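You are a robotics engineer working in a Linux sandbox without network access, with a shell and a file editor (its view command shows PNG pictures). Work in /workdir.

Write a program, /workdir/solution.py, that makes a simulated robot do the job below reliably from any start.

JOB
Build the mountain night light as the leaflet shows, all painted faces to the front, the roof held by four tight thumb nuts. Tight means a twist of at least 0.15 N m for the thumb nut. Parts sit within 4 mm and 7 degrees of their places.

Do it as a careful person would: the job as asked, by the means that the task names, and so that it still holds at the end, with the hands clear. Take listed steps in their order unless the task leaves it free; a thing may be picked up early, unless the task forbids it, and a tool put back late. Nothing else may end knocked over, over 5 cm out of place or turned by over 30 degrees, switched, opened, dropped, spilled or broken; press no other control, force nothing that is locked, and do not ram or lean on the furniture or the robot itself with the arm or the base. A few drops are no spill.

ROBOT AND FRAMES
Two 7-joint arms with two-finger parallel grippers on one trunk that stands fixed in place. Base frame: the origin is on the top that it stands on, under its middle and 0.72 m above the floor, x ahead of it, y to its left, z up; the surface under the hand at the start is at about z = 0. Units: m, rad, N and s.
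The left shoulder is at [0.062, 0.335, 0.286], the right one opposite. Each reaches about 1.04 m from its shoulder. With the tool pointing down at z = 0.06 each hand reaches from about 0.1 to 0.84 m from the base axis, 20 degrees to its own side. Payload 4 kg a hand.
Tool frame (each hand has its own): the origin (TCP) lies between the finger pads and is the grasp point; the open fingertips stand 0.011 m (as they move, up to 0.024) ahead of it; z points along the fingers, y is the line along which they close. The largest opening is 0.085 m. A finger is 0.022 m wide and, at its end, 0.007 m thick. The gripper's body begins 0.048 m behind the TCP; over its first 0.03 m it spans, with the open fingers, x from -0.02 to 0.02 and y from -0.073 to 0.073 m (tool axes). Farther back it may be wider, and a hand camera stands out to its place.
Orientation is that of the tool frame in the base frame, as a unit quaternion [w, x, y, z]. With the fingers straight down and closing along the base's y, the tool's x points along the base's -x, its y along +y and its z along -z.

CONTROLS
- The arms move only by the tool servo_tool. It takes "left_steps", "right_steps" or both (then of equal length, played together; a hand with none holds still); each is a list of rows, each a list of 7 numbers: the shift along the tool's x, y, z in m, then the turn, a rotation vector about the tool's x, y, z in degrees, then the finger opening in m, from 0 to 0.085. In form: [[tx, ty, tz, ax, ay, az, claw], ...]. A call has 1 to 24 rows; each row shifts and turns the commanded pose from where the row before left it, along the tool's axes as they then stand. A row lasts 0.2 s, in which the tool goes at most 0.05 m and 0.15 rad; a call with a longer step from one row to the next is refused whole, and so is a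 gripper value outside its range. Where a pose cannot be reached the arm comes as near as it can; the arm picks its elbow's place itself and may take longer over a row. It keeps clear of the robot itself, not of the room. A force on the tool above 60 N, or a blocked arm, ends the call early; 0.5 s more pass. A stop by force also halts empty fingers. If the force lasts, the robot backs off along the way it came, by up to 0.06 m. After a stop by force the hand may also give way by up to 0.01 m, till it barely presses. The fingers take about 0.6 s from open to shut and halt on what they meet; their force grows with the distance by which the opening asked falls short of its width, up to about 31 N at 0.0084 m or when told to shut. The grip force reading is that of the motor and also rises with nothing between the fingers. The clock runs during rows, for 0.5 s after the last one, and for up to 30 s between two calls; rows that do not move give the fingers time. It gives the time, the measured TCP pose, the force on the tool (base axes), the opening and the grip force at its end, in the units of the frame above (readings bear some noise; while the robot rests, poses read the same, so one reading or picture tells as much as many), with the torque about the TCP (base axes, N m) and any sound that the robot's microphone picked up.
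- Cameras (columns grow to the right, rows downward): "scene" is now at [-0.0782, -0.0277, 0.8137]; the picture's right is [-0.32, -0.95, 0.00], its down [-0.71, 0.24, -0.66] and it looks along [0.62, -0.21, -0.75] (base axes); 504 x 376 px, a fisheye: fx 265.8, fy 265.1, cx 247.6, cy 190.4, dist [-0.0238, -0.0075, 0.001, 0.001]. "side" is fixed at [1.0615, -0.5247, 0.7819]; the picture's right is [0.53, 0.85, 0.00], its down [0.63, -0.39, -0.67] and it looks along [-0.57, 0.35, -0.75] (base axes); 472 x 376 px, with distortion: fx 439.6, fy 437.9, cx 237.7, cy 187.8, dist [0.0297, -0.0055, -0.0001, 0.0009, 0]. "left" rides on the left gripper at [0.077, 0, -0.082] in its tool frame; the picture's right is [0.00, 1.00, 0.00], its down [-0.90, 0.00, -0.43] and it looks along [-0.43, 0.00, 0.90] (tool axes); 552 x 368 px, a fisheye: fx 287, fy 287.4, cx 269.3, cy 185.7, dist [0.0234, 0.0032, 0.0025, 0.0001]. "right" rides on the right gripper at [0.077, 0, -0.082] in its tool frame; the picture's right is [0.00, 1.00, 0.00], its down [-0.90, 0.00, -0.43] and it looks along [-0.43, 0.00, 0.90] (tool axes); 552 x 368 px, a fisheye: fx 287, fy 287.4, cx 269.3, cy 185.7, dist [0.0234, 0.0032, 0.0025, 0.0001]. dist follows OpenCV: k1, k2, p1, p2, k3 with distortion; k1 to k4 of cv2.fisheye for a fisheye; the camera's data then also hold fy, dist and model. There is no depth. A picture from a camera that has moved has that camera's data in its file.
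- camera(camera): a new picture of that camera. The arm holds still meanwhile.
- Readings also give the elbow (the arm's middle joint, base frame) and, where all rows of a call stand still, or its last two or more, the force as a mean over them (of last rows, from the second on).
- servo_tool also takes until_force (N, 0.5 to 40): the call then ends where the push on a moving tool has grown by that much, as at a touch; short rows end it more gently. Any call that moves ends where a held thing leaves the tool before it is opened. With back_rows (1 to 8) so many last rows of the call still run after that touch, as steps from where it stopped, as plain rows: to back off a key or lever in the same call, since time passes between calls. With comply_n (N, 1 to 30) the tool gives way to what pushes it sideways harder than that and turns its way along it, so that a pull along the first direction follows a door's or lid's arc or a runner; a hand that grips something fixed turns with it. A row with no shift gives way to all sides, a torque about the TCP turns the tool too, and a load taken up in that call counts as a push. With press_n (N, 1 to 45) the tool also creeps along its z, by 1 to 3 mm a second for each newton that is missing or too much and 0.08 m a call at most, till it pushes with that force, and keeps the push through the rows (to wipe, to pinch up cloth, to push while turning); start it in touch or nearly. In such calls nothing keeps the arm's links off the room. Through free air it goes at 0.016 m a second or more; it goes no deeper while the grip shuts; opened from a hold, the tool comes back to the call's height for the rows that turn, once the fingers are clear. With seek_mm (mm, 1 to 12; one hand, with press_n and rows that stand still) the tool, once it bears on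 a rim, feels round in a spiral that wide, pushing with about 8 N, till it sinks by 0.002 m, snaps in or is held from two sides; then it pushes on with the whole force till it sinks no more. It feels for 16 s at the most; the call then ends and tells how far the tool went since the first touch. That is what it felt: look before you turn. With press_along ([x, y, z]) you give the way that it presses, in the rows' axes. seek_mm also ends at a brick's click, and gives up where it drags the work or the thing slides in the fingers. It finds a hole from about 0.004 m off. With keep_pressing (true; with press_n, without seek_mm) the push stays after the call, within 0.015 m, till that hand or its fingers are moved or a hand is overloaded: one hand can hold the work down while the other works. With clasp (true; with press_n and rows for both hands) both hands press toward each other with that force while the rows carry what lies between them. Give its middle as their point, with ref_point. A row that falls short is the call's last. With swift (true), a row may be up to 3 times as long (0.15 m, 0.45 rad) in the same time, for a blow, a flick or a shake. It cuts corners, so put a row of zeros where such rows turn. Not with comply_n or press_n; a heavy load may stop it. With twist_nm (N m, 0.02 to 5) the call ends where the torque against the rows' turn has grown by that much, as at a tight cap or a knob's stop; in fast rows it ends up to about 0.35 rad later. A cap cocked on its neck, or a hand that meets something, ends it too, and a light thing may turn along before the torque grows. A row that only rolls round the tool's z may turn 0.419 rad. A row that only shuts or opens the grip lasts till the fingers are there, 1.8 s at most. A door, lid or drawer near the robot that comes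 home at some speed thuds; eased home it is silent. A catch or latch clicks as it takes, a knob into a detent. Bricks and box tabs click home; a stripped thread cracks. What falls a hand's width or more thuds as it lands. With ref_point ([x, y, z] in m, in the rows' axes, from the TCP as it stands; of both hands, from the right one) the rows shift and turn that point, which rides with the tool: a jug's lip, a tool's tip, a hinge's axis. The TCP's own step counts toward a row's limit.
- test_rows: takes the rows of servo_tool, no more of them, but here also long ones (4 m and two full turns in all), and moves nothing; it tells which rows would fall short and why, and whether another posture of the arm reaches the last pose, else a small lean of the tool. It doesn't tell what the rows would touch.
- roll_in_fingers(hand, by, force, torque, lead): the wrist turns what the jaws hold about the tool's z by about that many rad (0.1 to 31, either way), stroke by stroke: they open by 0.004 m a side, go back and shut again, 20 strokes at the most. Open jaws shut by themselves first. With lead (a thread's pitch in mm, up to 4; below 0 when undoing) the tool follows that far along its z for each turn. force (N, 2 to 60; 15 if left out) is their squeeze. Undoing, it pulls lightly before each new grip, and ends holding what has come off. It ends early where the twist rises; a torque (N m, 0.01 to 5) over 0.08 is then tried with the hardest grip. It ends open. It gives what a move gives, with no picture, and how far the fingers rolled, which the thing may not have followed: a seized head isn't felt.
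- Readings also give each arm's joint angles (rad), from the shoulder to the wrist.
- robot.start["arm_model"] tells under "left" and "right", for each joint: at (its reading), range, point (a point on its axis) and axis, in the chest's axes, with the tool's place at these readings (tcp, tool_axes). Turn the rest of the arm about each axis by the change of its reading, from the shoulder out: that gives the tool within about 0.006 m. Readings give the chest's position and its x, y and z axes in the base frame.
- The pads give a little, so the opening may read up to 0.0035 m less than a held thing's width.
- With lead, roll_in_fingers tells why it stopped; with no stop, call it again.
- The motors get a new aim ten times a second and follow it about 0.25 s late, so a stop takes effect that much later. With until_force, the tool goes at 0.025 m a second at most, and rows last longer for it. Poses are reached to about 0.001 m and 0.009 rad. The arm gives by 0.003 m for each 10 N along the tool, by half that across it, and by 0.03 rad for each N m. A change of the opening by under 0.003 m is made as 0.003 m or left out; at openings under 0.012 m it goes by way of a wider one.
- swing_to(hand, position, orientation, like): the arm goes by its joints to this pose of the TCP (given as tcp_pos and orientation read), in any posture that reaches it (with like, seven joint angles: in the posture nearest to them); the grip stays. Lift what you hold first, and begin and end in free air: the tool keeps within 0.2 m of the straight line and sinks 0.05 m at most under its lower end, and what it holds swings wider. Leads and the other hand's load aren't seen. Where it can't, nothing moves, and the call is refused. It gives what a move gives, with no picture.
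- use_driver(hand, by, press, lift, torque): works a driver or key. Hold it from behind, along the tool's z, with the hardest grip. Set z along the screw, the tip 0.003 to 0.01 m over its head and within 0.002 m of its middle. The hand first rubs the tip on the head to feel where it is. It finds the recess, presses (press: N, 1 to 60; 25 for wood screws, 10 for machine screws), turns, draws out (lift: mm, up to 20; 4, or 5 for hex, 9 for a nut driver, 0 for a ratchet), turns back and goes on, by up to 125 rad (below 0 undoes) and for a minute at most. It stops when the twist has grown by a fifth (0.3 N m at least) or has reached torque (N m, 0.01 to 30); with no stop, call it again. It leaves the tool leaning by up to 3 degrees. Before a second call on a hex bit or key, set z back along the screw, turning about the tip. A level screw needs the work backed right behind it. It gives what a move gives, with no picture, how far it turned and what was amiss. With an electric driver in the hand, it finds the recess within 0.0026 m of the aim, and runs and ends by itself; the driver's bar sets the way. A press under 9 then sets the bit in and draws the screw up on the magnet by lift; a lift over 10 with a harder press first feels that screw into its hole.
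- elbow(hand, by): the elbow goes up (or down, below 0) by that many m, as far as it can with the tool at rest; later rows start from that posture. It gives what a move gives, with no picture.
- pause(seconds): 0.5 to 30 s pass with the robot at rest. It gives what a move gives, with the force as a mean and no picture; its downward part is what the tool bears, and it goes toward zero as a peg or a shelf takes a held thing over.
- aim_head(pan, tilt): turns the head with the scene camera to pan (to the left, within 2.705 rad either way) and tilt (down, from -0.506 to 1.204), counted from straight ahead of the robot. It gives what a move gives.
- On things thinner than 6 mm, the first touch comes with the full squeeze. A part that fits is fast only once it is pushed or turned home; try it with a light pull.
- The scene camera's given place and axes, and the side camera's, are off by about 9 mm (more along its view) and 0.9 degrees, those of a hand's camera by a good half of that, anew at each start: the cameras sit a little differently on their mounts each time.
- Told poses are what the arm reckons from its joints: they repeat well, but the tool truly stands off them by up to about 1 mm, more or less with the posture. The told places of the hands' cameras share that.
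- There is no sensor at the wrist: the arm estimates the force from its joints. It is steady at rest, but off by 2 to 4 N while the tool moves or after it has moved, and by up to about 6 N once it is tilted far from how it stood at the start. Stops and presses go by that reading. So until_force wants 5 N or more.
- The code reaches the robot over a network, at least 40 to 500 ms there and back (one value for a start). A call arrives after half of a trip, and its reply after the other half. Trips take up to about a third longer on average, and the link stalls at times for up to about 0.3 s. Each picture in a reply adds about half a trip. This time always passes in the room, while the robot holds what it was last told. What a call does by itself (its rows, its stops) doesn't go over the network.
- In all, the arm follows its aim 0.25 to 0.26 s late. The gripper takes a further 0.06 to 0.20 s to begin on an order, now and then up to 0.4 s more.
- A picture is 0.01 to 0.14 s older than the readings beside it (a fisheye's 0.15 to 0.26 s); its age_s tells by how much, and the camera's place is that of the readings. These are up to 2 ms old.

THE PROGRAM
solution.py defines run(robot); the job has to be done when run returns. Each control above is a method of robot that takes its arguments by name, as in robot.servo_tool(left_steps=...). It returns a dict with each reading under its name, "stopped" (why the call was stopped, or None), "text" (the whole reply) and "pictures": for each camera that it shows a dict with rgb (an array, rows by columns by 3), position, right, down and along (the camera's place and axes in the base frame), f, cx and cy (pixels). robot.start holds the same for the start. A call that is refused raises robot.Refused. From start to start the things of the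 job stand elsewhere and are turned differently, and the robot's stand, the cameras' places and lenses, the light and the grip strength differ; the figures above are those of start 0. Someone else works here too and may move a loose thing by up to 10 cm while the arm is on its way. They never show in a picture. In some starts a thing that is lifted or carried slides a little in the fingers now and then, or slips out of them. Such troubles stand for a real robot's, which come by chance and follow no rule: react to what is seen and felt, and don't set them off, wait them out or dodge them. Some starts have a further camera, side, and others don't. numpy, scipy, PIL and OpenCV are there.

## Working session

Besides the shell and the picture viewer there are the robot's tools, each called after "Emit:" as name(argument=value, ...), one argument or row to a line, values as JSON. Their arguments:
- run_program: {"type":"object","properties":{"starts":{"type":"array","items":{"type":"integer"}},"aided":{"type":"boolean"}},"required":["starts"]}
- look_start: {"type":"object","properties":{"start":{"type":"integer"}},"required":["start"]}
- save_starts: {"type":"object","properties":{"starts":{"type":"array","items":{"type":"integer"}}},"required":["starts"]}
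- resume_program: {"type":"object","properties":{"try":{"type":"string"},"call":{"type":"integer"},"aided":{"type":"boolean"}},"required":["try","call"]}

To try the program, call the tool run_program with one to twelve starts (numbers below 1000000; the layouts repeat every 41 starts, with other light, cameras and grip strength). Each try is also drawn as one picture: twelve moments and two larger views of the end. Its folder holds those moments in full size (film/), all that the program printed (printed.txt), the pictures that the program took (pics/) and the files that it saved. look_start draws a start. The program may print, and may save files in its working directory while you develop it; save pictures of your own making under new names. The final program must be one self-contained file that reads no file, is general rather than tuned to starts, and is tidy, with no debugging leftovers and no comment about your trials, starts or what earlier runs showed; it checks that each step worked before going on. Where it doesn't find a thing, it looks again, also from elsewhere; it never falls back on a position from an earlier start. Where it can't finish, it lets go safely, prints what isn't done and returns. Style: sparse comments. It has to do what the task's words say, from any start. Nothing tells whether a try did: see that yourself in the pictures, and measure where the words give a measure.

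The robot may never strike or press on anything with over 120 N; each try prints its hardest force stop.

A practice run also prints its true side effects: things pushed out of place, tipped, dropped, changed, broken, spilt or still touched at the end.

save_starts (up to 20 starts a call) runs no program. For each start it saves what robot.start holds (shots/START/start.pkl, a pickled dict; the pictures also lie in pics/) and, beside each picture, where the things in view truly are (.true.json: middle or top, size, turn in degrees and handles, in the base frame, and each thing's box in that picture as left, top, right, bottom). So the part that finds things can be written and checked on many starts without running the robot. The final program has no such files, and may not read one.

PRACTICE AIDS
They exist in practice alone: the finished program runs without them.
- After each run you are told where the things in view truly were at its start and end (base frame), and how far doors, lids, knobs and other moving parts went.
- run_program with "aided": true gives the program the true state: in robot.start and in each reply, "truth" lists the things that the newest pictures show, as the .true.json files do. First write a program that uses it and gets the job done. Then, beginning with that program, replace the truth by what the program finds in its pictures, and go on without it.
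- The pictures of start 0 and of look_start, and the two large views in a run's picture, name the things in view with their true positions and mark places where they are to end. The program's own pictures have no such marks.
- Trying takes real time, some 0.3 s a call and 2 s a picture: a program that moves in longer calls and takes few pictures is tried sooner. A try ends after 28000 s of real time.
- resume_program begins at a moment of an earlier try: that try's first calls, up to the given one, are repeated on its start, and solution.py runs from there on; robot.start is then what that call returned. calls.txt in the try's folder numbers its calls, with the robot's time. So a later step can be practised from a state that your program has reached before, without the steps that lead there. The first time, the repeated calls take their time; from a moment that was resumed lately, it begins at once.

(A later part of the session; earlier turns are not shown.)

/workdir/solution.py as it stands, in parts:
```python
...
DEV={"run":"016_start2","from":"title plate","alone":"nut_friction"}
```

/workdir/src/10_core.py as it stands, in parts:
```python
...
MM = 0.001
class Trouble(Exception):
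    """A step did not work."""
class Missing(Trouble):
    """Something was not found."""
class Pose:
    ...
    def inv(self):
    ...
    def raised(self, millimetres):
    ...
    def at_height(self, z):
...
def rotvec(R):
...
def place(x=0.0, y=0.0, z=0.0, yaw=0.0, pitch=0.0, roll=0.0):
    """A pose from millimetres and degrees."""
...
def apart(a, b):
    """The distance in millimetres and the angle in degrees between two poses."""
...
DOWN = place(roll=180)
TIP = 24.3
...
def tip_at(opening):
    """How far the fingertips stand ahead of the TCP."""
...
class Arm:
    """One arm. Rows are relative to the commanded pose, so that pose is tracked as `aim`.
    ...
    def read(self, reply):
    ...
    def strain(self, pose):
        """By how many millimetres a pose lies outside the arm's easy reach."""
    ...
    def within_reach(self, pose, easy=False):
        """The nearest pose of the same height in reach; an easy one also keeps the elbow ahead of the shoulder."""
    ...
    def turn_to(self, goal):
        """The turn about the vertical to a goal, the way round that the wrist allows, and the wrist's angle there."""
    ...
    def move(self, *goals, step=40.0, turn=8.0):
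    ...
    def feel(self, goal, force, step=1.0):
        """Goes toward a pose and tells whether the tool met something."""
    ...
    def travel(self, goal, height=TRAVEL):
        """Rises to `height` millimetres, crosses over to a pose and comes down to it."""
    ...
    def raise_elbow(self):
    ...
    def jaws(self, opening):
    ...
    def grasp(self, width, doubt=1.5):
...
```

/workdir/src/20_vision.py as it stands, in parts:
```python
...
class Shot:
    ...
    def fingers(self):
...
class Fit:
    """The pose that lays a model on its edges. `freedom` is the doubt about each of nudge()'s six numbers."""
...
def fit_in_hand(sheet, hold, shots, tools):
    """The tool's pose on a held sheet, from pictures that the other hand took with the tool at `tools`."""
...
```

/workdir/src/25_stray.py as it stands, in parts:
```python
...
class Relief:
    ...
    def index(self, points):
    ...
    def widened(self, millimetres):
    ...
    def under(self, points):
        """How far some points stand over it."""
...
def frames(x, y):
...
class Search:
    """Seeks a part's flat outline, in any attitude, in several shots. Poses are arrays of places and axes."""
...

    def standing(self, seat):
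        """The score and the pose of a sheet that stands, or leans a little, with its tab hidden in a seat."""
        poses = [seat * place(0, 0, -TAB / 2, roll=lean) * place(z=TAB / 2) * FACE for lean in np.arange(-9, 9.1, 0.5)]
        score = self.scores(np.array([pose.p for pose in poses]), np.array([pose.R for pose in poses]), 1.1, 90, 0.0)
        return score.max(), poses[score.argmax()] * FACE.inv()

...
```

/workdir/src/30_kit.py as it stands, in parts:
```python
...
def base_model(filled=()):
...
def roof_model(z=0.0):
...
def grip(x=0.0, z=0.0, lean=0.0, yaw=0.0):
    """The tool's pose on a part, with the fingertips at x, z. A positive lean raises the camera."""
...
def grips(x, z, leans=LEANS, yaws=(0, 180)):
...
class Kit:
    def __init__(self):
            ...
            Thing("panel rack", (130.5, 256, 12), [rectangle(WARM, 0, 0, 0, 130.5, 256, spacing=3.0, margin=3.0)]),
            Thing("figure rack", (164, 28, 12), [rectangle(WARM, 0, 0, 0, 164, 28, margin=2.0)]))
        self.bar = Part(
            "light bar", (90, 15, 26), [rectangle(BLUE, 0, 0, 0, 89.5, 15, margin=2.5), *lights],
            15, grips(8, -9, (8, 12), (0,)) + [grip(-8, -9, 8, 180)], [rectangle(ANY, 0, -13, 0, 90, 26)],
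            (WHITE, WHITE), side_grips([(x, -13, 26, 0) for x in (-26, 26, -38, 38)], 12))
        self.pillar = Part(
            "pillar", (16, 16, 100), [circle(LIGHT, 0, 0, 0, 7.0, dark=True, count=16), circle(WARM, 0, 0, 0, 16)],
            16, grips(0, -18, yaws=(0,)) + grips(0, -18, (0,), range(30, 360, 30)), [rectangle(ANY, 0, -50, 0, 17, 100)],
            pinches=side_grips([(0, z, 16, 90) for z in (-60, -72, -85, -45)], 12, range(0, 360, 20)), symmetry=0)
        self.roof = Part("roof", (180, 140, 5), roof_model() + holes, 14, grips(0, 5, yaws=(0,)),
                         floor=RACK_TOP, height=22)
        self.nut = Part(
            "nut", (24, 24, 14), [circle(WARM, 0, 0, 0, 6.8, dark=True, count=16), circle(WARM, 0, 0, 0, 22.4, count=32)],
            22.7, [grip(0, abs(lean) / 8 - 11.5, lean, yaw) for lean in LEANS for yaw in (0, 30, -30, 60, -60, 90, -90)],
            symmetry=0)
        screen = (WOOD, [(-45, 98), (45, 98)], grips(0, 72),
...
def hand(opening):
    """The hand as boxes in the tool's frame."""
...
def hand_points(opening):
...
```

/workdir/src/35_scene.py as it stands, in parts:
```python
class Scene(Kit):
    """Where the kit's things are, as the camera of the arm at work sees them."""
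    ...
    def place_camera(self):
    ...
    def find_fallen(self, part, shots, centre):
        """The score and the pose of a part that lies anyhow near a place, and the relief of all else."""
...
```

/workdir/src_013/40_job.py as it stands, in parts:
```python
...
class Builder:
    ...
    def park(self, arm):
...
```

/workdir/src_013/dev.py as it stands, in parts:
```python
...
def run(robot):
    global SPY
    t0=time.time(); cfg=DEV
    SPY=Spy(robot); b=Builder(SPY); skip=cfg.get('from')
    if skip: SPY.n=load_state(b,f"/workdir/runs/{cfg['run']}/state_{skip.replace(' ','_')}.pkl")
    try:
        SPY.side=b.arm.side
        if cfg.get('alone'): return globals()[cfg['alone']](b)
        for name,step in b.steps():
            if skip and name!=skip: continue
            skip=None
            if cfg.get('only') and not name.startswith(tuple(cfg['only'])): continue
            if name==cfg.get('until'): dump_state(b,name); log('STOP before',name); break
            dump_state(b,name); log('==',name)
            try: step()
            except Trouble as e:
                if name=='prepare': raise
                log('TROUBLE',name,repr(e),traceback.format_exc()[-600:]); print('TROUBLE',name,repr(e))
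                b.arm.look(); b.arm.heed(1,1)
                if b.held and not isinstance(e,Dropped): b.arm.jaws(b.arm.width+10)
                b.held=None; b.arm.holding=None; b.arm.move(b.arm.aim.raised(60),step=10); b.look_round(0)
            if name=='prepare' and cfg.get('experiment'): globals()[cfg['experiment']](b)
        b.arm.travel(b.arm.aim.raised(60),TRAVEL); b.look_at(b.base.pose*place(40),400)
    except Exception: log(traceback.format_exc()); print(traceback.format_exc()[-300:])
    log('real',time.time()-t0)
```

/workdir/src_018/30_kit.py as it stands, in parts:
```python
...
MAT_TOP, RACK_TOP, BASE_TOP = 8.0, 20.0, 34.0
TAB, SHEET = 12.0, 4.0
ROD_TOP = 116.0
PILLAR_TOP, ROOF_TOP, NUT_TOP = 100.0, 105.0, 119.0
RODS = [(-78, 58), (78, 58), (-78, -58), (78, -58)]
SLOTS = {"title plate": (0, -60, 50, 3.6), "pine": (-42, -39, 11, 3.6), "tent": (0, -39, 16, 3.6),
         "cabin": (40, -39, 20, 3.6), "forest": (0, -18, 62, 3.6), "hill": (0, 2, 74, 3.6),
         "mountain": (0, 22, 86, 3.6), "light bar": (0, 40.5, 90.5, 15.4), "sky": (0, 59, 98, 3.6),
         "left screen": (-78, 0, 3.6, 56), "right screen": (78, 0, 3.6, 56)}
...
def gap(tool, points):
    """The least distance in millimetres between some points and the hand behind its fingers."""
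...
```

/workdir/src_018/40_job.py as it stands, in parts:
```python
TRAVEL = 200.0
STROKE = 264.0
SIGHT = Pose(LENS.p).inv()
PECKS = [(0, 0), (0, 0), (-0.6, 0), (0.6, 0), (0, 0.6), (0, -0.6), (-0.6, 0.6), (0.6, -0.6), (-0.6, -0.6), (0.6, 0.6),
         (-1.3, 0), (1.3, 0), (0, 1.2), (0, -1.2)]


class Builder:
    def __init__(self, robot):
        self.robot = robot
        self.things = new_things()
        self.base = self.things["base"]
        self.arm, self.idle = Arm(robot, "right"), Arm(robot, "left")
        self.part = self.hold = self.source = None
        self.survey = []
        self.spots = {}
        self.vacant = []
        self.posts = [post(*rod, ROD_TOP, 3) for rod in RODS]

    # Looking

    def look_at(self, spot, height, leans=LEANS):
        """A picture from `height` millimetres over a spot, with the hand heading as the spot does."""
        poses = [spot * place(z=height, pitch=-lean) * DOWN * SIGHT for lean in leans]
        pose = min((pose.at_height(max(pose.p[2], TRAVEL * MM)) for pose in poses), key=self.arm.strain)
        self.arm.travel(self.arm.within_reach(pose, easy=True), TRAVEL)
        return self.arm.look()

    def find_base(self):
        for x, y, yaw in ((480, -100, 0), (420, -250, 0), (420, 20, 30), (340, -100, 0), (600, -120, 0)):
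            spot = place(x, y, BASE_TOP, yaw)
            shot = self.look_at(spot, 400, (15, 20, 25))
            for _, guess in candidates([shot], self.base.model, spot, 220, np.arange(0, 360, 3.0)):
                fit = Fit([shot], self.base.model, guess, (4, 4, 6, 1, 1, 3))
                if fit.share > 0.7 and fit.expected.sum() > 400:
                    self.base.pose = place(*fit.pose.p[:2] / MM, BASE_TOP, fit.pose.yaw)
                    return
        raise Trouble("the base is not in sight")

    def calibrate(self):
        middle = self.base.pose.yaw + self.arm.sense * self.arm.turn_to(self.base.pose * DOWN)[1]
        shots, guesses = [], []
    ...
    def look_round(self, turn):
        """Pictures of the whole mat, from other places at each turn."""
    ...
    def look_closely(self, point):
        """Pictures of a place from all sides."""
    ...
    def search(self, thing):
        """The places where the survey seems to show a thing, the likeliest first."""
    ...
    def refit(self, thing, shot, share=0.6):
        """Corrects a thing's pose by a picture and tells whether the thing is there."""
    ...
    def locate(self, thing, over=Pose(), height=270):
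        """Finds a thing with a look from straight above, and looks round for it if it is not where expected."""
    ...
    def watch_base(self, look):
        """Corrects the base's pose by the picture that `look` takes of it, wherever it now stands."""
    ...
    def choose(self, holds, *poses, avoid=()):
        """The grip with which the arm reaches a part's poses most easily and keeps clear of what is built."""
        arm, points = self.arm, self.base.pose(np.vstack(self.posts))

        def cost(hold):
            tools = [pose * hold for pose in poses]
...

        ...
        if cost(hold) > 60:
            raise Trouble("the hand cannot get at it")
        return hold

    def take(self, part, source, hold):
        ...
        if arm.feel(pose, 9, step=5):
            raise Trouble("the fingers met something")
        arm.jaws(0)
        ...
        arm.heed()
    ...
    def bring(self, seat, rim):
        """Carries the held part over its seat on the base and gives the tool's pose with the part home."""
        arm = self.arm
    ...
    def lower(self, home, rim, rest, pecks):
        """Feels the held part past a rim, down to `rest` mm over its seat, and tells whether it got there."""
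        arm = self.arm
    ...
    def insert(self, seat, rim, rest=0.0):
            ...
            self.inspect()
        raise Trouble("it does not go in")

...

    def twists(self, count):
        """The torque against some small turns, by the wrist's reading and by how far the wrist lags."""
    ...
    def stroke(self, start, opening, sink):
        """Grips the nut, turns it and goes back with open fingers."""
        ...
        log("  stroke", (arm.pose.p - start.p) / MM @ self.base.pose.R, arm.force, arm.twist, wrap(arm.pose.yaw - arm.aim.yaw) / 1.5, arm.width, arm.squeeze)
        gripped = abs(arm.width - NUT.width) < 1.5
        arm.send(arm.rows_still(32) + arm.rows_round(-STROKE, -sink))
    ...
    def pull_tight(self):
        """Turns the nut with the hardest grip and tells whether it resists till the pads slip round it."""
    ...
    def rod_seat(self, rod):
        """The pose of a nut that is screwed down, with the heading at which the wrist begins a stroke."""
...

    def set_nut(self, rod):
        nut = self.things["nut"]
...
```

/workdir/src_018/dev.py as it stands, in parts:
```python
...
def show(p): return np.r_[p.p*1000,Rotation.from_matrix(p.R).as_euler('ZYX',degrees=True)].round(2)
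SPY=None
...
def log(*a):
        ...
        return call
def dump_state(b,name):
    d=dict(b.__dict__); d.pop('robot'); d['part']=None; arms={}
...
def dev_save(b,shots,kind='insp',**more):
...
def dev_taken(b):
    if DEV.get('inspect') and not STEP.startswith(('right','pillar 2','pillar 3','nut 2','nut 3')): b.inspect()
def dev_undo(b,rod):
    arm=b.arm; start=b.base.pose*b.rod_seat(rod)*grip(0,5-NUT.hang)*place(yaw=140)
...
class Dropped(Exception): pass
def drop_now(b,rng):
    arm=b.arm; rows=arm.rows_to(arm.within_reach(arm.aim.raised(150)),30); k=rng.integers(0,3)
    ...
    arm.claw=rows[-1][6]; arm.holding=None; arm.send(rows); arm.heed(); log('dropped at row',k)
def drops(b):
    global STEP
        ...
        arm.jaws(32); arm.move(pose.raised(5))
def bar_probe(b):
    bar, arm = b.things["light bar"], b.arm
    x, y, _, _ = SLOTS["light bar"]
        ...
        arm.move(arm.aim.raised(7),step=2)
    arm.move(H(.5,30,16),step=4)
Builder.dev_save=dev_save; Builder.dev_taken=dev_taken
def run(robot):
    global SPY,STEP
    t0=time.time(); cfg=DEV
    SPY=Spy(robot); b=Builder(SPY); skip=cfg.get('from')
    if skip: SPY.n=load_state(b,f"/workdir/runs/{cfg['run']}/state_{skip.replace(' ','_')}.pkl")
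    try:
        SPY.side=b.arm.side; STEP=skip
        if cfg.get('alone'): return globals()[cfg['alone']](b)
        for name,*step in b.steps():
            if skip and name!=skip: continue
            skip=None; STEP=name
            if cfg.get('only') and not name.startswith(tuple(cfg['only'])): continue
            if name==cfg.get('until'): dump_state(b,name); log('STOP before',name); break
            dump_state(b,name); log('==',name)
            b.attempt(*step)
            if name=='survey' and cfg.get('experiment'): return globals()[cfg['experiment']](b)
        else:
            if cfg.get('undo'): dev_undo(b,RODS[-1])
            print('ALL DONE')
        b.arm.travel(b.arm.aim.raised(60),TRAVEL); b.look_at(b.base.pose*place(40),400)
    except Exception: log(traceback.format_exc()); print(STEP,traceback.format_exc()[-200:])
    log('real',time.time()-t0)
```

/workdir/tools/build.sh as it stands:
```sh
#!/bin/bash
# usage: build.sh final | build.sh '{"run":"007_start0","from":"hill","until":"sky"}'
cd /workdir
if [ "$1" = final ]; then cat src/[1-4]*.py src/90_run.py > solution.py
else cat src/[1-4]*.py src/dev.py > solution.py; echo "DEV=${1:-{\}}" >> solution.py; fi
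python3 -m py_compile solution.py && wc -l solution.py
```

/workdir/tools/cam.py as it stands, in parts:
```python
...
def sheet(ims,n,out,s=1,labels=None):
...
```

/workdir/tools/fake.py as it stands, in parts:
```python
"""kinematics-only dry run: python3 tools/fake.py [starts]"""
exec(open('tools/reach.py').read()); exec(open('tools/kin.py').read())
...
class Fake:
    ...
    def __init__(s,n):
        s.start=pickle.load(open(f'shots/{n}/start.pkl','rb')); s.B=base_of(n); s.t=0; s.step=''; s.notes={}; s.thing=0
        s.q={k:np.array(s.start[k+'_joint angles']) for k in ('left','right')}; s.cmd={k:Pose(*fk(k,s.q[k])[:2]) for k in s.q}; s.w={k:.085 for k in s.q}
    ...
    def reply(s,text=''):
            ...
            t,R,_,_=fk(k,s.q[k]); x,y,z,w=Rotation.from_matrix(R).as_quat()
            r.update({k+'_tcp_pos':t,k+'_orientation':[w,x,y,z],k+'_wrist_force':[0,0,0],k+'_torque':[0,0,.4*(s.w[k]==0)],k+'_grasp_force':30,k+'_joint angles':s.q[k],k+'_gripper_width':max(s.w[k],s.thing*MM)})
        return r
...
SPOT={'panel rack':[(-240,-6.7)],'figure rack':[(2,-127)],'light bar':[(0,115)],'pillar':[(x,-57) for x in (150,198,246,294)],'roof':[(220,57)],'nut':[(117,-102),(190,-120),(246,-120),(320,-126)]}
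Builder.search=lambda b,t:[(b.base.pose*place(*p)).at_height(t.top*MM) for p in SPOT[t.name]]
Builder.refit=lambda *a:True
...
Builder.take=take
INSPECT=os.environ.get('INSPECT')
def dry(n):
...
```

```bash
cd /workdir && cat > src/38_hands.py <<'E'


PECKS = [(0, 0), (0, 0), (-0.6, 0), (0.6, 0), (0, 0.6), (0, -0.6), (-0.6, 0.6), (0.6, -0.6), (-0.6, -0.6), (0.6, 0.6),
         (-1.3, 0), (1.3, 0), (0, 1.2), (0, -1.2)]
HEADROOM = 24.0


def leaning(tool):
    return np.degrees(np.arccos(np.clip(-tool.R[2, 2], -1, 1)))


class Handler(Scene):
    """Takes parts, sets them in and gets back those that fall."""

    def __init__(self, robot):
        super().__init__(robot)
        self.source = self.spare = None
        self.awkward = False
        self.mishaps = []

    def use(self, arm):
        if arm is self.idle:
            self.arm.park()
            self.arm, self.idle = self.idle, self.arm
            arm.travel(arm.within_reach((self.base.pose * DOWN).at_height(0.36)), 360)

    def effort(self, arm, hold, *poses, avoid=()):
        """How hard it is for an arm to reach a part's poses with some grip and keep clear of what is built."""
        tools, posts = [pose * hold for pose in poses], self.base.pose(self.posts)
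        twist = max(abs(arm.turn_to(tool)[1]) for tool in tools)
        room = min(gap(tool, posts).min() for tool in tools)
        crowded = sum((abs(tools[0].inv()(other.p)[:2]) < [27 * MM, 45 * MM]).all() for other in avoid)
        return (max(map(arm.strain, tools)) + 3 * max(0.0, 6 - room) + 100 * (room < 1) + 30 * bool(crowded)
                + max(0.0, twist - 160) / 10)

    def choose(self, holds, *poses, avoid=()):
        efforts = [self.effort(self.arm, hold, *poses, avoid=avoid) for hold in holds]
        log("  chose", show(holds[np.argmin(efforts)]), min(efforts))
        if min(efforts) > 60:
            raise Trouble("the hand cannot get at it")
        return holds[np.argmin(efforts)]

    def take(self, part, source, hold, seen=None):
        """Grips a part that stands, or leans as it was `seen` to, and lifts it free."""
        arm, start = self.arm, (seen or source) * hold
        clear = part.height + TIP - hold.p[2] / MM + 10
        arm.claw = (part.width + (16 if seen else 10)) * MM
        arm.travel(start.raised(clear + 8))
        arm.raise_elbow()
        arm.move(start.raised(clear))
        if all(arm.feel(source * hold, force, step=5) for force in (9, 12)):
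            raise Trouble("the fingers met something")
        arm.grasp(part.width)
        x, _, z = hold.R.T @ ((source.inv() * arm.pose).p - hold.p) / MM
        tilt = rotvec(hold.R.T @ source.R.T @ arm.pose.R)[1]
        arm.part, arm.hold, self.source = part, hold * place(x, 0, z, pitch=np.degrees(tilt)), source
        arm.move(arm.aim.raised(24), step=8)
        self.dev_taken()

    def let_go(self):
        arm = self.arm
        arm.jaws(min(arm.width + 8, 85))
        arm.move(arm.aim.raised(max(arm.part.height + TIP - arm.hold.p[2] / MM, 10) + 10), step=10)

    def put_down(self, pose):
        arm, tool = self.arm, pose * self.arm.hold
        arm.travel(tool.raised(HEADROOM), self.carrying_height())
        for force in (5, 7):
            if not arm.feel(tool.raised(-12), force) or self.height_over(tool) < 1.5:
                break
        self.let_go()

    def height_over(self, pose):
        return (self.arm.pose.p[2] - pose.p[2]) / MM

    def carrying_height(self):
        return BASE_TOP + ROD_TOP + HEADROOM + max(self.arm.part.hang + self.arm.hold.p[2] / MM, TIP)

    def bring(self, seat, rim):
        """Carries the held part over its seat on the base and gives the tool's pose with the part home."""
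        arm, height = self.arm, self.carrying_height()

        def home():
            return self.base.pose * seat * arm.hold

        def look():
            arm.travel(home().at_height(height * MM), height)
            return arm.look()

        if arm.part not in (self.roof, self.nut):
            self.watch_base(look)
        arm.travel(home().at_height(height * MM), height)
        if rim + BASE_TOP + seat.p[2] / MM < ROD_TOP:
            arm.move(home().raised(rim + HEADROOM), step=20)
            self.refit(self.base, arm.look(), 0.8)
        return home()

    def lower(self, home, rim, rest):
        """Feels the held part past a rim, down to `rest` mm over its seat, and tells whether it got there."""
        arm, threads = self.arm, self.arm.part is self.pillar
        for x, y in PECKS if self.mishaps or threads else PECKS[:6]:
            goal = Pose(home.p + self.base.pose.R @ [x * MM, y * MM, 0], home.R)
            arm.move(goal.at_height(arm.aim.p[2]))
            for force in (5, 8, 10):
                arm.feel(goal.raised(rest - 5), force)
                height = self.height_over(home)
                log("  entry", (x, y), force, (arm.pose.p - home.p) / MM @ self.base.pose.R, arm.force)
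                if height < rest + 1.7:
                    return threads or height > rest - 2.5
                if abs(height - rim) < 1.5:
                    break
                arm.move(goal.raised(height + 1))
            arm.move(goal.raised(max(height, rim) + 3), step=4)
            if height > rim + 2 and not threads:
                break
        return False

    def insert(self, seat, rim, rest=0.0):
        """Sets the held part in, or else makes sure again of how it sits in the fingers."""
        part = self.arm.part
        if self.lower(self.bring(seat, rim), rim, rest):
            return
        if part in self.sheets:
            self.inspect()
        else:
            self.stand_aside()
        raise Trouble("it does not go in")

    def stand_aside(self):
        part = self.arm.part
        part.pose = self.spare.at_height(part.top * MM) if part.outline else self.source
        if part is self.pillar:
            part.pose = part.pose * place(yaw=-self.arm.hold.yaw)
        self.put_down(part.pose)

    def inspect(self):
        """Shows the held sheet to the other hand's camera, to learn how it now sits in the fingers."""
        arm, eye = self.arm, self.idle
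        spot = place(*self.base.pose.p[:2] / MM, self.carrying_height(), eye.rest.yaw)
        shown = min(((spot * place(yaw=side) * arm.hold).at_height(spot.p[2]) for side in (90, -90)),
                    key=lambda pose: abs(arm.turn_to(pose)[0]) + 100 * max(0.0, abs(arm.turn_to(pose)[1]) - 165))
        arm.travel(shown, shown.p[2] / MM)
        eye.claw = 85 * MM
        eye.travel(spot * place(220, 0, 90, pitch=40) * DOWN * SIGHT, 400)
        shots, tools = [], []
        for shift in ((0, 0, 0), (0, 30, 60), (0, -30, 40)):
            arm.move(Pose(shown.p + spot.R @ shift * MM, shown.R))
            shots.append(eye.look())
            arm.read(eye.reply)
            tools.append(arm.pose)
        eye.park()
        self.dev_save(shots, tools)
        arm.hold = fit_in_hand(arm.part, arm.hold, shots, tools)

    def recover(self, part, seats=()):
        """Seeks a part that has gone astray and takes it the right way up."""
        places = [self.base.pose(np.array(spot) * MM) for spot in ((0, -90, 0), (-220, 0, 0), (0, 110, 0), (220, -40, 0))]
        for point in self.mishaps[::-1][:2] + places:
            shots = self.arm.look_closely(point)
            self.dev_save(shots, kind="drop", point=point)
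            for seat in seats:
                score, seen = Search(shots, part).standing(seat)
                log("  standing", score, show(seat.inv() * seen))
                if score > 0.28:
                    self.take(part, seat, self.choose(part.holds, seat, seats[-1]), seen)
                    return
            score, pose, relief = self.find_fallen(part, shots, point)
            if score > 0.45:
                self.pick_up(part, pose, relief, seats[-1] if seats else self.spare.raised(100))
                return
        raise Missing(f"the {part.name} is not in sight")

    def pinch(self, tool, width, margin):
        """Closes the fingers on something whose place is only roughly known, with their tips on what it lies on."""
        arm, opening = self.arm, min(width + margin, 85)
        growth = tip_at(width) - tip_at(opening)
        arm.claw = opening * MM
        arm.travel(arm.within_reach(tool * place(z=-70)))
        arm.raise_elbow()
        arm.move(tool * place(z=-35), step=20)
        for force in (6, 9):
            if not arm.feel(tool * place(z=growth + 2), force, step=2):
                break
        depth = tool.inv()(arm.pose.p)[2] / MM - growth
        log("  pinch", depth, arm.force)
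        if depth < -4:
            arm.move(tool * place(z=-50), step=10)
            raise Trouble("the fingers met something")
        arm.move(tool * place(z=depth - 0.3))
        arm.grasp(width, 4)

    def pick_up(self, part, pose, relief, seat):
        """Takes a fallen part by any grip that has room, and passes it from hand to hand if need be."""
        near, far, options = relief.widened(2), relief.widened(7), []
        for hold, width in [(hold, part.width) for hold in part.holds] + part.pinches:
            tool, direct = pose * hold, hold in part.holds
            if leaning(tool) > 62:
                continue
            points = tool(np.vstack([hand_points(width), hand_points(width + 10)]))
            if near.under(points).min() > -3:
                cost = leaning(tool) / 2 + 20 * (far.under(points).min() < -3) + 30 * (not direct)
                options += [(cost + 3 * arm.strain(tool) + 5 * (direct == (arm is self.idle)), arm, hold, width)
                            for arm in (self.arm, self.idle) if arm.strain(tool) < 10]
        for _, arm, hold, width in sorted(options, key=lambda option: option[0]):
            direct = hold in part.holds and self.effort(arm, hold, seat) < 30
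            meeting = None if direct else self.meeting(arm, part, hold, width, seat)
            if direct or meeting:
                break
        else:
            raise Trouble("the hand cannot get at it")
        log("  pick up", len(options), _, arm.side, direct, show(hold), width, show(pose * hold))
        self.use(arm)
        self.pinch(pose * hold, width, 10)
        arm.part, arm.hold, self.source, self.awkward = part, hold, pose, not direct
        arm.move(arm.aim * place(z=-15), arm.within_reach(arm.aim.raised(70)), step=8)
        if meeting:
            self.hand_over(*meeting)

    def meeting(self, giver, part, pinch, width, seat):
        """A pose in the air and a proper grip with which the other hand can take a pinched part."""
        taker = self.arm if giver is self.idle else self.idle
        points, options = pinch(hand_points(width + 6)), []
        for hold in part.holds:
            give, take = pinch.R[:, 2], hold.R[:, 2]
            R = frames(taker.shoulder - giver.shoulder, (0, 0, -1)) @ frames(give - take, give + take + hold.R[:, 1] / 20).T
            pose = Pose((0.45, 0, 0.38) - R @ (pinch.p + hold.p) / 2, R)
            room, effort = gap(hold, points, hand(part.width + 16)).min(), self.effort(taker, hold, seat)
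            if give @ take < 0.4 and room > 2.5 and effort < 40:
                options.append((effort - 3 * min(room, 8), pose, hold))
        return min(options, key=lambda option: option[0])[1:] if options else None

    def hand_over(self, pose, hold):
        giver, taker, part = self.arm, self.idle, self.arm.part
        giver.travel(pose * giver.hold, 380)
        giver.raise_elbow()
        self.arm, self.idle = taker, giver
        try:
            self.pinch(pose * hold * place(z=-2), part.width, 16)
        except Trouble:
            self.arm, self.idle = giver, taker
            raise
        taker.part, taker.hold, self.awkward = part, hold, False
        giver.jaws(min(giver.width + 6, 85))
        giver.move(giver.aim * place(z=-20), step=5)
        giver.move(giver.aim * place(z=-90))
        giver.park()
E
python3 - <<'E'
old=open('/workdir/src_018/40_job.py').read()
nuts=old[old.index("    def twists("):old.index("    def set_nut(")].replace("NUT.width","self.nut.width")
new='''

STROKE = 264.0


class Builder(Handler):
    """The leaflet's steps."""

    def __init__(self, robot):
        super().__init__(robot)
        self.worker = None
        self.strokes = 0

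    def prepare(self):
        self.idle.park()
        self.find_base()
        for arm in (self.arm, self.idle):
            if not arm.mount:
                self.use(arm)
                self.place_camera()
        corners = [self.base.pose * place(x, y) * grip() for x in (-260, 300) for y in (-130, 110)]
        self.worker = min((self.arm, self.idle), key=lambda arm: sum(map(arm.strain, corners)))
        self.use(self.worker)
        shots = self.look_round(0)
        for thing in self.loose:
            self.search(thing, shots)
        self.arm.raise_elbow()

    def fill(self, key, seat, part):
        self.base.load[key] = seat, part
        self.base.model = base_model(self.base.load)

    def set_sheet(self, sheet):
        rack, slot = sheet.rack, sheet.slot
        if "screen" in sheet.name:
            slot = min((slot, slot * place(yaw=180)), key=lambda s: abs(self.arm.turn_to(self.base.pose * s * DOWN)[1]))
        if not self.arm.holding:
            self.locate(rack, place(45, np.clip(sheet.stall.p[1] / MM, -70, 70)))
            seats = rack.pose * sheet.stall, self.base.pose * slot
            if self.mishaps:
                self.recover(sheet, seats)
                self.inspect()
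            else:
                self.take(sheet, seats[0], self.choose(sheet.holds, *seats))
        self.insert(slot, TAB)
        self.let_go()
        del rack.load[sheet.name]
        self.fill(sheet.name, slot, sheet)

    def locate_upright(self, part, *view):
        """Finds the bar or a pillar, and first stands it up if it lies."""
        try:
            self.locate(part, *view, turns=1 + len(self.mishaps) // 3)
        except Missing:
            self.spare = self.spare or self.base.pose * place(y=115)
            self.recover(part)
            self.stand_aside()
            self.use(self.worker)
            self.locate(part, *view, turns=1)

    def set_bar(self):
        """The bar goes in leaning back, clear of the mountain, and rights itself when it is let go."""
        bar, arm = self.bar, self.arm
        x, y, _, _ = SLOTS[bar.name]
        slot, seat = place(x, y - 7.4, -0.5, roll=-16) * place(0, 7.5, bar.hang), place(x, y, bar.hang - TAB)
        if not arm.holding:
            self.locate_upright(bar, place(20))
            self.spare = self.spare or bar.pose
            self.take(bar, bar.pose, self.choose(bar.holds[:2], bar.pose, self.base.pose * slot))
        self.insert(slot, 4.4, 0.3)
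        arm.jaws(arm.width + 4)
        arm.move(arm.aim * place(z=-16), step=3)
        arm.move(arm.aim * place(z=-70), step=20)
        home = self.base.pose * seat
        fit = Fit([arm.look_at(home * place(40), 250)], bar.model, home, (1, 1, 5, 0, 5, 0.5))
        log("  bar", show(home.inv() * fit.pose), fit.share)
        if fit.share < 0.6 or apart(home, fit.pose)[0] > 4.2:
            raise Trouble("it did not drop into its pocket")
        self.fill(bar.name, seat, bar)

    def set_pillar(self, rod):
        pillar, arm, seat = self.pillar, self.arm, place(*rod, PILLAR_TOP)
        if not arm.holding:
            self.locate_upright(pillar, Pose(), 190)
            pillar.pose = Pose(pillar.pose.p, self.base.pose.R)
            poses = pillar.pose, pillar.pose.raised(30), self.base.pose * seat.raised(35)
            self.take(pillar, pillar.pose, self.choose(pillar.holds, *poses))
        self.insert(seat, ROD_TOP, ROD_TOP - 6)
        low = (self.base.pose * seat * arm.hold).raised(23)
        if all(arm.feel(arm.aim.at_height(low.p[2]), force, step=5) for force in (8, 12)) and self.height_over(low) > 8:
            self.stand_aside()
            raise Trouble("it does not slide down its rod")
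        self.let_go()
        pillar.pose = None
        self.fill(rod, seat, pillar)

    def set_roof(self):
        roof, arm, seat = self.roof, self.arm, place(z=ROOF_TOP)
        if not arm.holding:
            self.watch_base(lambda: arm.look_at(self.base.pose * place(60), 290))
            self.locate(roof, place(60))
            poses = roof.pose, roof.pose.raised(150), self.base.pose * seat.raised(20)
            self.take(roof, roof.pose, self.choose(roof.holds, *poses))
        self.insert(seat, ROD_TOP - PILLAR_TOP)
        self.let_go()
        self.base.model, self.base.load = roof_model(ROOF_TOP), {}
        walls = [(x, y, ROOF_TOP - z) for x in range(-90, 91, 10) for y in range(-70, 71, 10) for z in (0, 30, 60)]
        self.posts = np.vstack([self.posts, np.array(walls) * MM])

'''+nuts+'''    def watch_roof(self):
        self.watch_base(lambda: self.arm.look_at(self.base.pose * place(40), 400))

    def set_nut(self, rod):
        nut, arm = self.nut, self.arm
        if not arm.holding:
            self.watch_roof()
            self.locate(nut)
            self.take(nut, nut.pose, self.choose(nut.holds, nut.pose, nut.pose.raised(30), avoid=nut.spots))
            heading = place(yaw=arm.hold.yaw)
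            self.source, arm.hold = self.source * heading, heading.inv() * arm.hold
        self.insert(self.rod_seat(rod), ROD_TOP - ROOF_TOP, 6.2)
        arm.jaws(32)
        nut.pose, self.strokes = None, 0

    def tighten(self, rod):
        arm, hold = self.arm, grip(0, 5 - self.nut.hang)
        if self.mishaps:
            arm.claw = 32 * MM
            self.watch_roof()
            arm.travel((self.base.pose * self.rod_seat(rod) * hold).raised(25))
        start = self.base.pose * self.rod_seat(rod) * hold
        arm.move(start, step=5, turn=4)
        while self.strokes < 9 or not self.pull_tight():
            if self.strokes > 16:
                raise Trouble("the nut does not come tight")
            self.stroke(start, 20.5 if arm.strength > 32 else 0, 2.0 if self.strokes < 2 else 1.0)
            self.strokes += 1
        arm.move(start.raised(20), step=10)
        arm.jaws(14)
        arm.feel(start.raised(5), 5)
        proud = self.height_over(start) + 5 - self.nut.hang
        log("  proud", proud, arm.force)
        arm.move(start.raised(35), step=10)
        if proud > 2:
            raise Trouble("the nut is not down on the roof")
        self.base.load[rod] = place(*rod, NUT_TOP), self.nut

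    def steps(self):
        sheets = [(sheet.name, self.set_sheet, sheet) for sheet in self.sheets]
        yield "survey", self.prepare
        yield from sheets[:7]
        yield "light bar", self.set_bar
        yield from sheets[7:]
        for number, rod in enumerate(RODS, 1):
            yield f"pillar {number}", self.set_pillar, rod
        yield "roof", self.set_roof
        for number, rod in enumerate(RODS, 1):
            yield f"nut {number}", self.set_nut, rod
            yield f"tightening nut {number}", self.tighten, rod

    def back_off(self):
        """Draws both hands out of the work."""
        with suppress(Trouble):
            self.idle.park()
        with suppress(Trouble):
            if self.awkward and self.arm.holding:
                self.put_down(self.source)
            self.awkward = False
            self.arm.move(self.arm.within_reach(self.arm.aim.raised(30)), step=10)
        self.arm.raise_elbow()

    def attempt(self, step, *details):
        """Does a step, and goes at it again after a mishap."""
        self.mishaps = []
        while True:
            try:
                if not self.arm.holding:
                    if self.arm.reversed:
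                        self.arm.park()
                    self.use(self.worker)
                return step(*details)
            except Trouble as trouble:
                log("TROUBLE", trouble)
                self.mishaps.append(self.arm.pose.p)
                self.back_off()
                if len(self.mishaps) > (2 if isinstance(trouble, Missing) else 7):
                    raise

    def finish(self):
        """Puts down what is still held and takes both hands clear."""
        with suppress(Trouble):
            if self.arm.holding:
                self.put_down(self.source)
        for arm in (self.idle, self.arm):
            with suppress(Trouble):
                arm.park()
'''
open('/workdir/src/40_job.py','w').write(new)
open('/workdir/src/90_run.py','w').write('''

def run(robot):
    builder = Builder(robot)
    steps = list(builder.steps())
    try:
        while steps:
            builder.attempt(*steps[0][1:])
            steps.pop(0)
    except (Trouble, robot.Refused) as trouble:
        print(f"Stopped at the {steps[0][0]}: {trouble}. Not done: {', '.join(step[0] for step in steps)}.")
    builder.finish()
''')
E
```

```text
(no output)
```

```bash
cd /workdir && python3 - <<'E'
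import re
def sub(f,a,b):
    s=open(f).read(); assert a in s,(f,a); open(f,'w').write(s.replace(a,b))
sub('src/30_kit.py'," + grips(0, -18, (0,), range(30, 360, 30))","")
sub('src/38_hands.py','''        if part is self.pillar:
            part.pose = part.pose * place(yaw=-self.arm.hold.yaw)
''','')
sub('src/40_job.py','''            pillar.pose = Pose(pillar.pose.p, self.base.pose.R)
''','')
sub('src/40_job.py','''            self.spare = self.spare or bar.pose
''','')
sub('src/40_job.py','''            self.spare = self.spare or self.base.pose * place(y=115)
''','')
sub('src/38_hands.py',"self.source = self.spare = None","self.source = None")
sub('src/38_hands.py',"self.spare.at_height(part.top * MM) if","self.aside(part) if")
sub('src/38_hands.py',"self.spare.raised(100)","self.aside(part)")
sub('src/38_hands.py','''    def stand_aside(self):
''','''    def aside(self, part):
        """A part's pose on the mat behind the base."""
        return self.base.pose * place(0, 118, part.top - BASE_TOP)

    def stand_aside(self):
''')
s=open('src/dev.py').read()
a=s.index('def dump_state'); b=s.index('def dev_undo')
s=s[:a]+'''PK=lambda p: p and (p.p,p.R)
UP=lambda p: p and Pose(*p)
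def all_things(b): return {t.name:t for t in (b.base,*b.loose,*b.sheets)}
def state_of(b):
    return dict(things={k:(PK(t.pose),[PK(p) for p in t.spots],{q:(PK(s),o.name) for q,(s,o) in t.load.items()}) for k,t in all_things(b).items()},roofed=len(b.posts)>600,posts=b.posts,
        arms=[dict(side=a.side,mount=PK(a.mount),aim=PK(a.aim),claw=a.claw,holding=a.holding,strength=a.strength,hold=PK(a.hold),part=a.part and a.part.name) for a in (b.arm,b.idle)],
        worker=b.worker and b.worker.side,source=PK(b.source),strokes=b.strokes,mishaps=b.mishaps,n=SPY and SPY.n)
def dump_state(b,name): pickle.dump(state_of(b),open(f'state_{name.replace(" ","_")}.pkl','wb'))
def set_state(b,d):
    T=all_things(b)
    for k,(p,spots,load) in d['things'].items(): T[k].pose,T[k].spots,T[k].load=UP(p),[UP(x) for x in spots],{q:(UP(s),T[o]) for q,(s,o) in load.items()}
    b.base.model=roof_model(ROOF_TOP) if d['roofed'] else base_model(b.base.load); b.posts=d['posts']; b.source=UP(d['source']); b.strokes=d['strokes']; b.mishaps=d['mishaps']
    if b.arm.side!=d['arms'][0]['side']: b.arm,b.idle=b.idle,b.arm
    for a,x in zip((b.arm,b.idle),d['arms']):
        a.mount,a.aim,a.hold,a.claw,a.holding,a.strength,a.part=UP(x['mount']),UP(x['aim']),UP(x['hold']),x['claw'],x['holding'],x['strength'],T.get(x['part'])
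        if a.side==d['worker']: b.worker=a
    return d['n']
def load_state(b,path): return set_state(b,pickle.load(open(path,'rb')))
STEP=None
def dev_save(b,shots,tools=None,kind='insp',**more):
    pack=lambda s,t: dict(rgb=s.rgb.astype(np.uint8),told=PK(s.told),eye=PK(s.eye),tool=PK(s.tool),focal=s.focal,centre=s.centre,dist=s.dist,opening=s.opening,carrier=PK(t))
    pickle.dump(dict(step=STEP,shots=[pack(s,t) for s,t in zip(shots,tools or [None]*99)],truth=SPY.truths[-len(shots):],state=state_of(b),**more),open(f'{kind}_{SPY.n:04d}.pkl','wb'))
def dev_taken(b):
    if DEV.get('inspect') and b.arm.part in b.sheets: b.inspect()
    if STEP in DEV.get('drop',()) and not b.mishaps:
        drop_now(b,np.random.default_rng(int(b.arm.pose.p[0]*1e6))); raise Trouble('dropped on purpose')
'''+s[b:]
a=s.index('def dev_undo'); b=s.index('def drop_now'); s=s[:a]+s[b:]
a=s.index('def drops'); b=s.index('def bar_probe'); s=s[:a]+s[b:]
s=s.replace('b.things["light bar"]','b.bar').replace('BAR','b.bar').replace('b.hold','b.arm.hold').replace('b.part.','b.arm.part.')
s=s.replace("    arm.move(H(.5,30,16),step=4)\n","    arm.move(H(.5,30,16),step=4); b.set_bar()\n")
s=s.replace('''            b.attempt(*step)
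            if name=='survey' and cfg.get('experiment'): return globals()[cfg['experiment']](b)
        else:
            if cfg.get('undo'): dev_undo(b,RODS[-1])
            print('ALL DONE')
        b.arm.travel(b.arm.aim.raised(60),TRAVEL); b.look_at(b.base.pose*place(40),400)
    except Exception: log(traceback.format_exc()); print(STEP,traceback.format_exc()[-200:])
''','''            if name in cfg.get('swap',{}): step=[lambda: globals()[cfg['swap'][name]](b)]
            b.attempt(*step)
            if b.mishaps: print(name,len(b.mishaps),'mishaps;',end=' ')
        else: print('ALL DONE'); b.finish()
    except Trouble as e: log('GAVE UP',e); print('GAVE UP',STEP,e); b.finish()
    except Exception: log(traceback.format_exc()); print(STEP,traceback.format_exc()[-200:])
''')
s=s.replace("Builder.dev_save=dev_save;","""_back=Builder.back_off
def back_off(b): _back(b); dump_state(b,f'{STEP}+{len(b.mishaps)}'); log('== ',f'{STEP}+{len(b.mishaps)}')
Builder.back_off=back_off
Builder.dev_save=dev_save;""")
s=s.replace("""    try:
        SPY.side=b.arm.side; STEP=skip""","""    kept=b.mishaps if skip and '+' in skip else []; skip=skip and skip.split('+')[0]
    def again(step,*a):
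        b.mishaps+=kept; kept.clear(); return step(*a)
    try:
        SPY.side=b.arm.side; STEP=skip""").replace("            b.attempt(*step)\n","            b.attempt(again,*step)\n")
open('src/dev.py','w').write(s)

s=open('tools/fake.py').read()
a=s.index('Builder.search='); b=s.index('INSPECT=os')
s=s[:a]+'''def search(b,t,*a): t.spots=[(b.base.pose*place(*p)).at_height(t.top*MM) for p in SPOT[t.name]]
Builder.search=search
Builder.refit=lambda *a:True
Builder.dev_save=lambda *a,**k:None
Builder.dev_taken=lambda b: INSPECT and b.arm.part in b.sheets and b.inspect()
_grasp=Arm.grasp
def grasp(a,w,*r): a.robot.thing[a.side]=w; _grasp(a,w,*r)
Arm.grasp=grasp
def lower(b,home,rim,rest): b.arm.feel(home.raised(rest),5); return True
Builder.lower=lower
'''+s[b:]
s=s.replace("s.thing=0","s.thing=dict(left=0,right=0)").replace("s.thing*MM","s.thing[k]*MM")
open('tools/fake.py','w').write(s)
E
cat tools/reach.py; time python3 tools/fake.py 0 2 19; INSPECT=1 python3 tools/fake.py 3 8
```

```text
exec(open('tools/vt.py').read())
import json,os
class FakeRobot: pass
def arms(n):
    r=FakeRobot(); r.start=pickle.load(open(f'shots/{n}/start.pkl','rb')); return Arm(r,'right'),Arm(r,'left')
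def base_of(n):
    for f in glob.glob(f'shots/{n}/pics/*.true.json'):
        for t in json.load(open(f))['things']:
            if t['name']=='night light base': return place(t['centre'][0]*1000,t['centre'][1]*1000,34,t['yaw'])
STARTS=sorted(int(d) for d in os.listdir('shots') if os.path.exists(f'shots/{d}/start.pkl'))
0 3 right 930 {'jump': (43, 'title plate'), 'swivel': (33, 'pillar 1'), 'j6': (111, 'survey'), '-j6': (-22, 'hill'), '-j2': (12, 'mountain'), 'flip': ('right', 'hill')}
2 41 left 894 {'jump': (15, 'nut 1'), 'swivel': (66, 'survey'), 'j6': (105, 'survey'), '-j6': (-15, 'light bar'), '-j2': (-5, 'survey')}
19 2 right 934 {'jump': (49, 'title plate'), 'swivel': (39, 'pillar 1'), 'j6': (113, 'survey'), '-j6': (-25, 'tent'), '-j2': (9, 'sky'), 'flip': ('left', 'survey')}
3 40 left 1032 {'jump': (18, 'nut 1'), 'swivel': (66, 'survey'), 'j6': (108, 'survey'), '-j6': (-15, 'light bar'), '-j2': (-5, 'survey')}
8 50 left 1035 {'jump': (16, 'title plate'), 'swivel': (68, 'survey'), 'j6': (115, 'survey'), '-j6': (-13, 'light bar'), '-j2': (-4, 'survey')}
real	0m11.871s
user	0m12.008s
sys	0m0.040s
```

```bash
cd /workdir
tools/build.sh '{"only":["survey","mountain","light bar","pillar","roof","nut 1","tightening nut 1"],"swap":{"light bar":"bar_probe"},"until":"nut 2","inspect":1}'; sed -i "s/^            if cfg.get('only') and not name.startswith(tuple(cfg\['only'\])): continue/            if cfg.get('only') and name!=cfg.get('until') and not name.startswith(tuple(cfg['only'])): continue/" src/dev.py solution.py; grep -c "name!=cfg.get('until')" solution.py
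```

```text
1599 solution.py
1
```

Emit:
run_program(
  starts=[9,4],
  aided=true,
)

```text
start 9: the program ran to its end; ended at 415 s after 261 calls; force stops 0; side effects: none; picture: runs/019_start9/film.png
truly, at the start (base frame, m): night light base middle [0.497, -0.136, 0.079], turned 6.0 degrees; title plate middle [0.27, -0.279, 0.022], turned 6.0 degrees; tent figure middle [0.51, -0.262, 0.029], turned 6.0 degrees; pine figure middle [0.452, -0.268, 0.035], turned 6.0 degrees; cabin figure middle [0.569, -0.256, 0.03], turned 6.0 degrees; forest panel middle [0.266, -0.242, 0.037], turned 6.0 degrees; hill panel middle [0.263, -0.206, 0.042], turned 6.0 degrees; mountain panel middle [0.259, -0.169, 0.054], turned 6.0 degrees; sky panel middle [0.255, -0.132, 0.063], turned 6.0 degrees; side screen middle [0.251, -0.093, 0.063], turned 6.0 degrees; side screen middle [0.248, -0.054, 0.063], turned 6.0 degrees; light bar middle [0.485, -0.021, 0.021], turned 6.0 degrees; night light roof middle [0.71, -0.057, 0.034], turned 6.0 degrees; corner pillar middle [0.652, -0.177, 0.058], turned 6.0 degrees; corner pillar middle [0.7, -0.173, 0.058], turned 6.0 degrees; corner pillar middle [0.747, -0.168, 0.058], turned 6.0 degrees
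truly, at the end (base frame, m): night light base middle [0.497, -0.136, 0.079], turned 6.0 degrees; title plate middle [0.27, -0.279, 0.022], turned 6.0 degrees; tent figure middle [0.51, -0.262, 0.029], turned 6.0 degrees; pine figure middle [0.452, -0.268, 0.035], turned 6.0 degrees; cabin figure middle [0.569, -0.256, 0.03], turned 6.0 degrees; forest panel middle [0.266, -0.242, 0.037], turned 6.0 degrees; hill panel middle [0.263, -0.205, 0.042], turned 6.0 degrees; mountain panel middle [0.494, -0.114, 0.068], turned 6.0 degrees; sky panel middle [0.255, -0.132, 0.063], turned 6.0 degrees; side screen middle [0.251, -0.093, 0.063], turned 6.0 degrees; side screen middle [0.247, -0.054, 0.063], turned 6.0 degrees; light bar middle [0.492, -0.093, 0.043], turned 6.0 degrees; night light roof middle [0.71, -0.057, 0.034], turned 6.0 degrees; corner pillar middle [0.652, -0.177, 0.058], turned 6.0 degrees; corner pillar middle [0.7, -0.173, 0.058], turned 6.0 degrees; corner pillar middle [0.747, -0.168, 0.058], turned 6.0 degrees
GAVE UP light bar the light bar is not in sight

start 4: the program ran to its end; ended at 633 s after 365 calls; force stops 0; side effects: none; picture: runs/019_start4/film.png
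truly, at the start (base frame, m): night light base middle [0.469, -0.137, 0.079], turned 3.0 degrees; title plate middle [0.236, -0.27, 0.022], turned 3.0 degrees; tent figure middle [0.476, -0.264, 0.029], turned 3.0 degrees; pine figure middle [0.418, -0.267, 0.035], turned 3.0 degrees; cabin figure middle [0.536, -0.26, 0.03], turned 3.0 degrees; forest panel middle [0.234, -0.234, 0.037], turned 3.0 degrees; hill panel middle [0.232, -0.197, 0.042], turned 3.0 degrees; mountain panel middle [0.23, -0.16, 0.054], turned 3.0 degrees; sky panel middle [0.228, -0.123, 0.063], turned 3.0 degrees; side screen middle [0.225, -0.084, 0.063], turned 3.0 degrees; side screen middle [0.223, -0.045, 0.063], turned 3.0 degrees; light bar middle [0.462, -0.022, 0.021], turned 3.0 degrees; night light roof middle [0.685, -0.067, 0.034], turned 3.0 degrees; corner pillar middle [0.622, -0.185, 0.058], turned 3.0 degrees; corner pillar middle [0.67, -0.182, 0.058], turned 3.0 degrees; corner pillar middle [0.718, -0.179, 0.058], turned 3.0 degrees
truly, at the end (base frame, m): night light base middle [0.482, -0.139, 0.079], turned -5.0 degrees; title plate middle [0.237, -0.271, 0.022], turned 3.0 degrees; tent figure middle [0.477, -0.264, 0.029], turned 3.0 degrees; pine figure middle [0.419, -0.267, 0.035], turned 3.0 degrees; cabin figure middle [0.537, -0.26, 0.03], turned 3.0 degrees; forest panel middle [0.234, -0.234, 0.037], turned 3.0 degrees; hill panel middle [0.232, -0.197, 0.042], turned 3.0 degrees; mountain panel middle [0.484, -0.118, 0.068], turned -5.0 degrees; sky panel middle [0.228, -0.123, 0.063], turned 3.0 degrees; side screen middle [0.226, -0.084, 0.063], turned 3.0 degrees; side screen middle [0.224, -0.045, 0.063], turned 3.0 degrees; light bar middle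 [0.485, -0.099, 0.035], turned -5.0 degrees; night light roof middle [0.482, -0.14, 0.148], turned -5.0 degrees; corner pillar middle [0.555, -0.203, 0.084], turned -2.0 degrees; corner pillar middle [0.408, -0.076, 0.084], turned -5.0 degrees; corner pillar middle [0.564, -0.088, 0.084], turned -4.0 degrees
tightening nut 1 2 mishaps;
```

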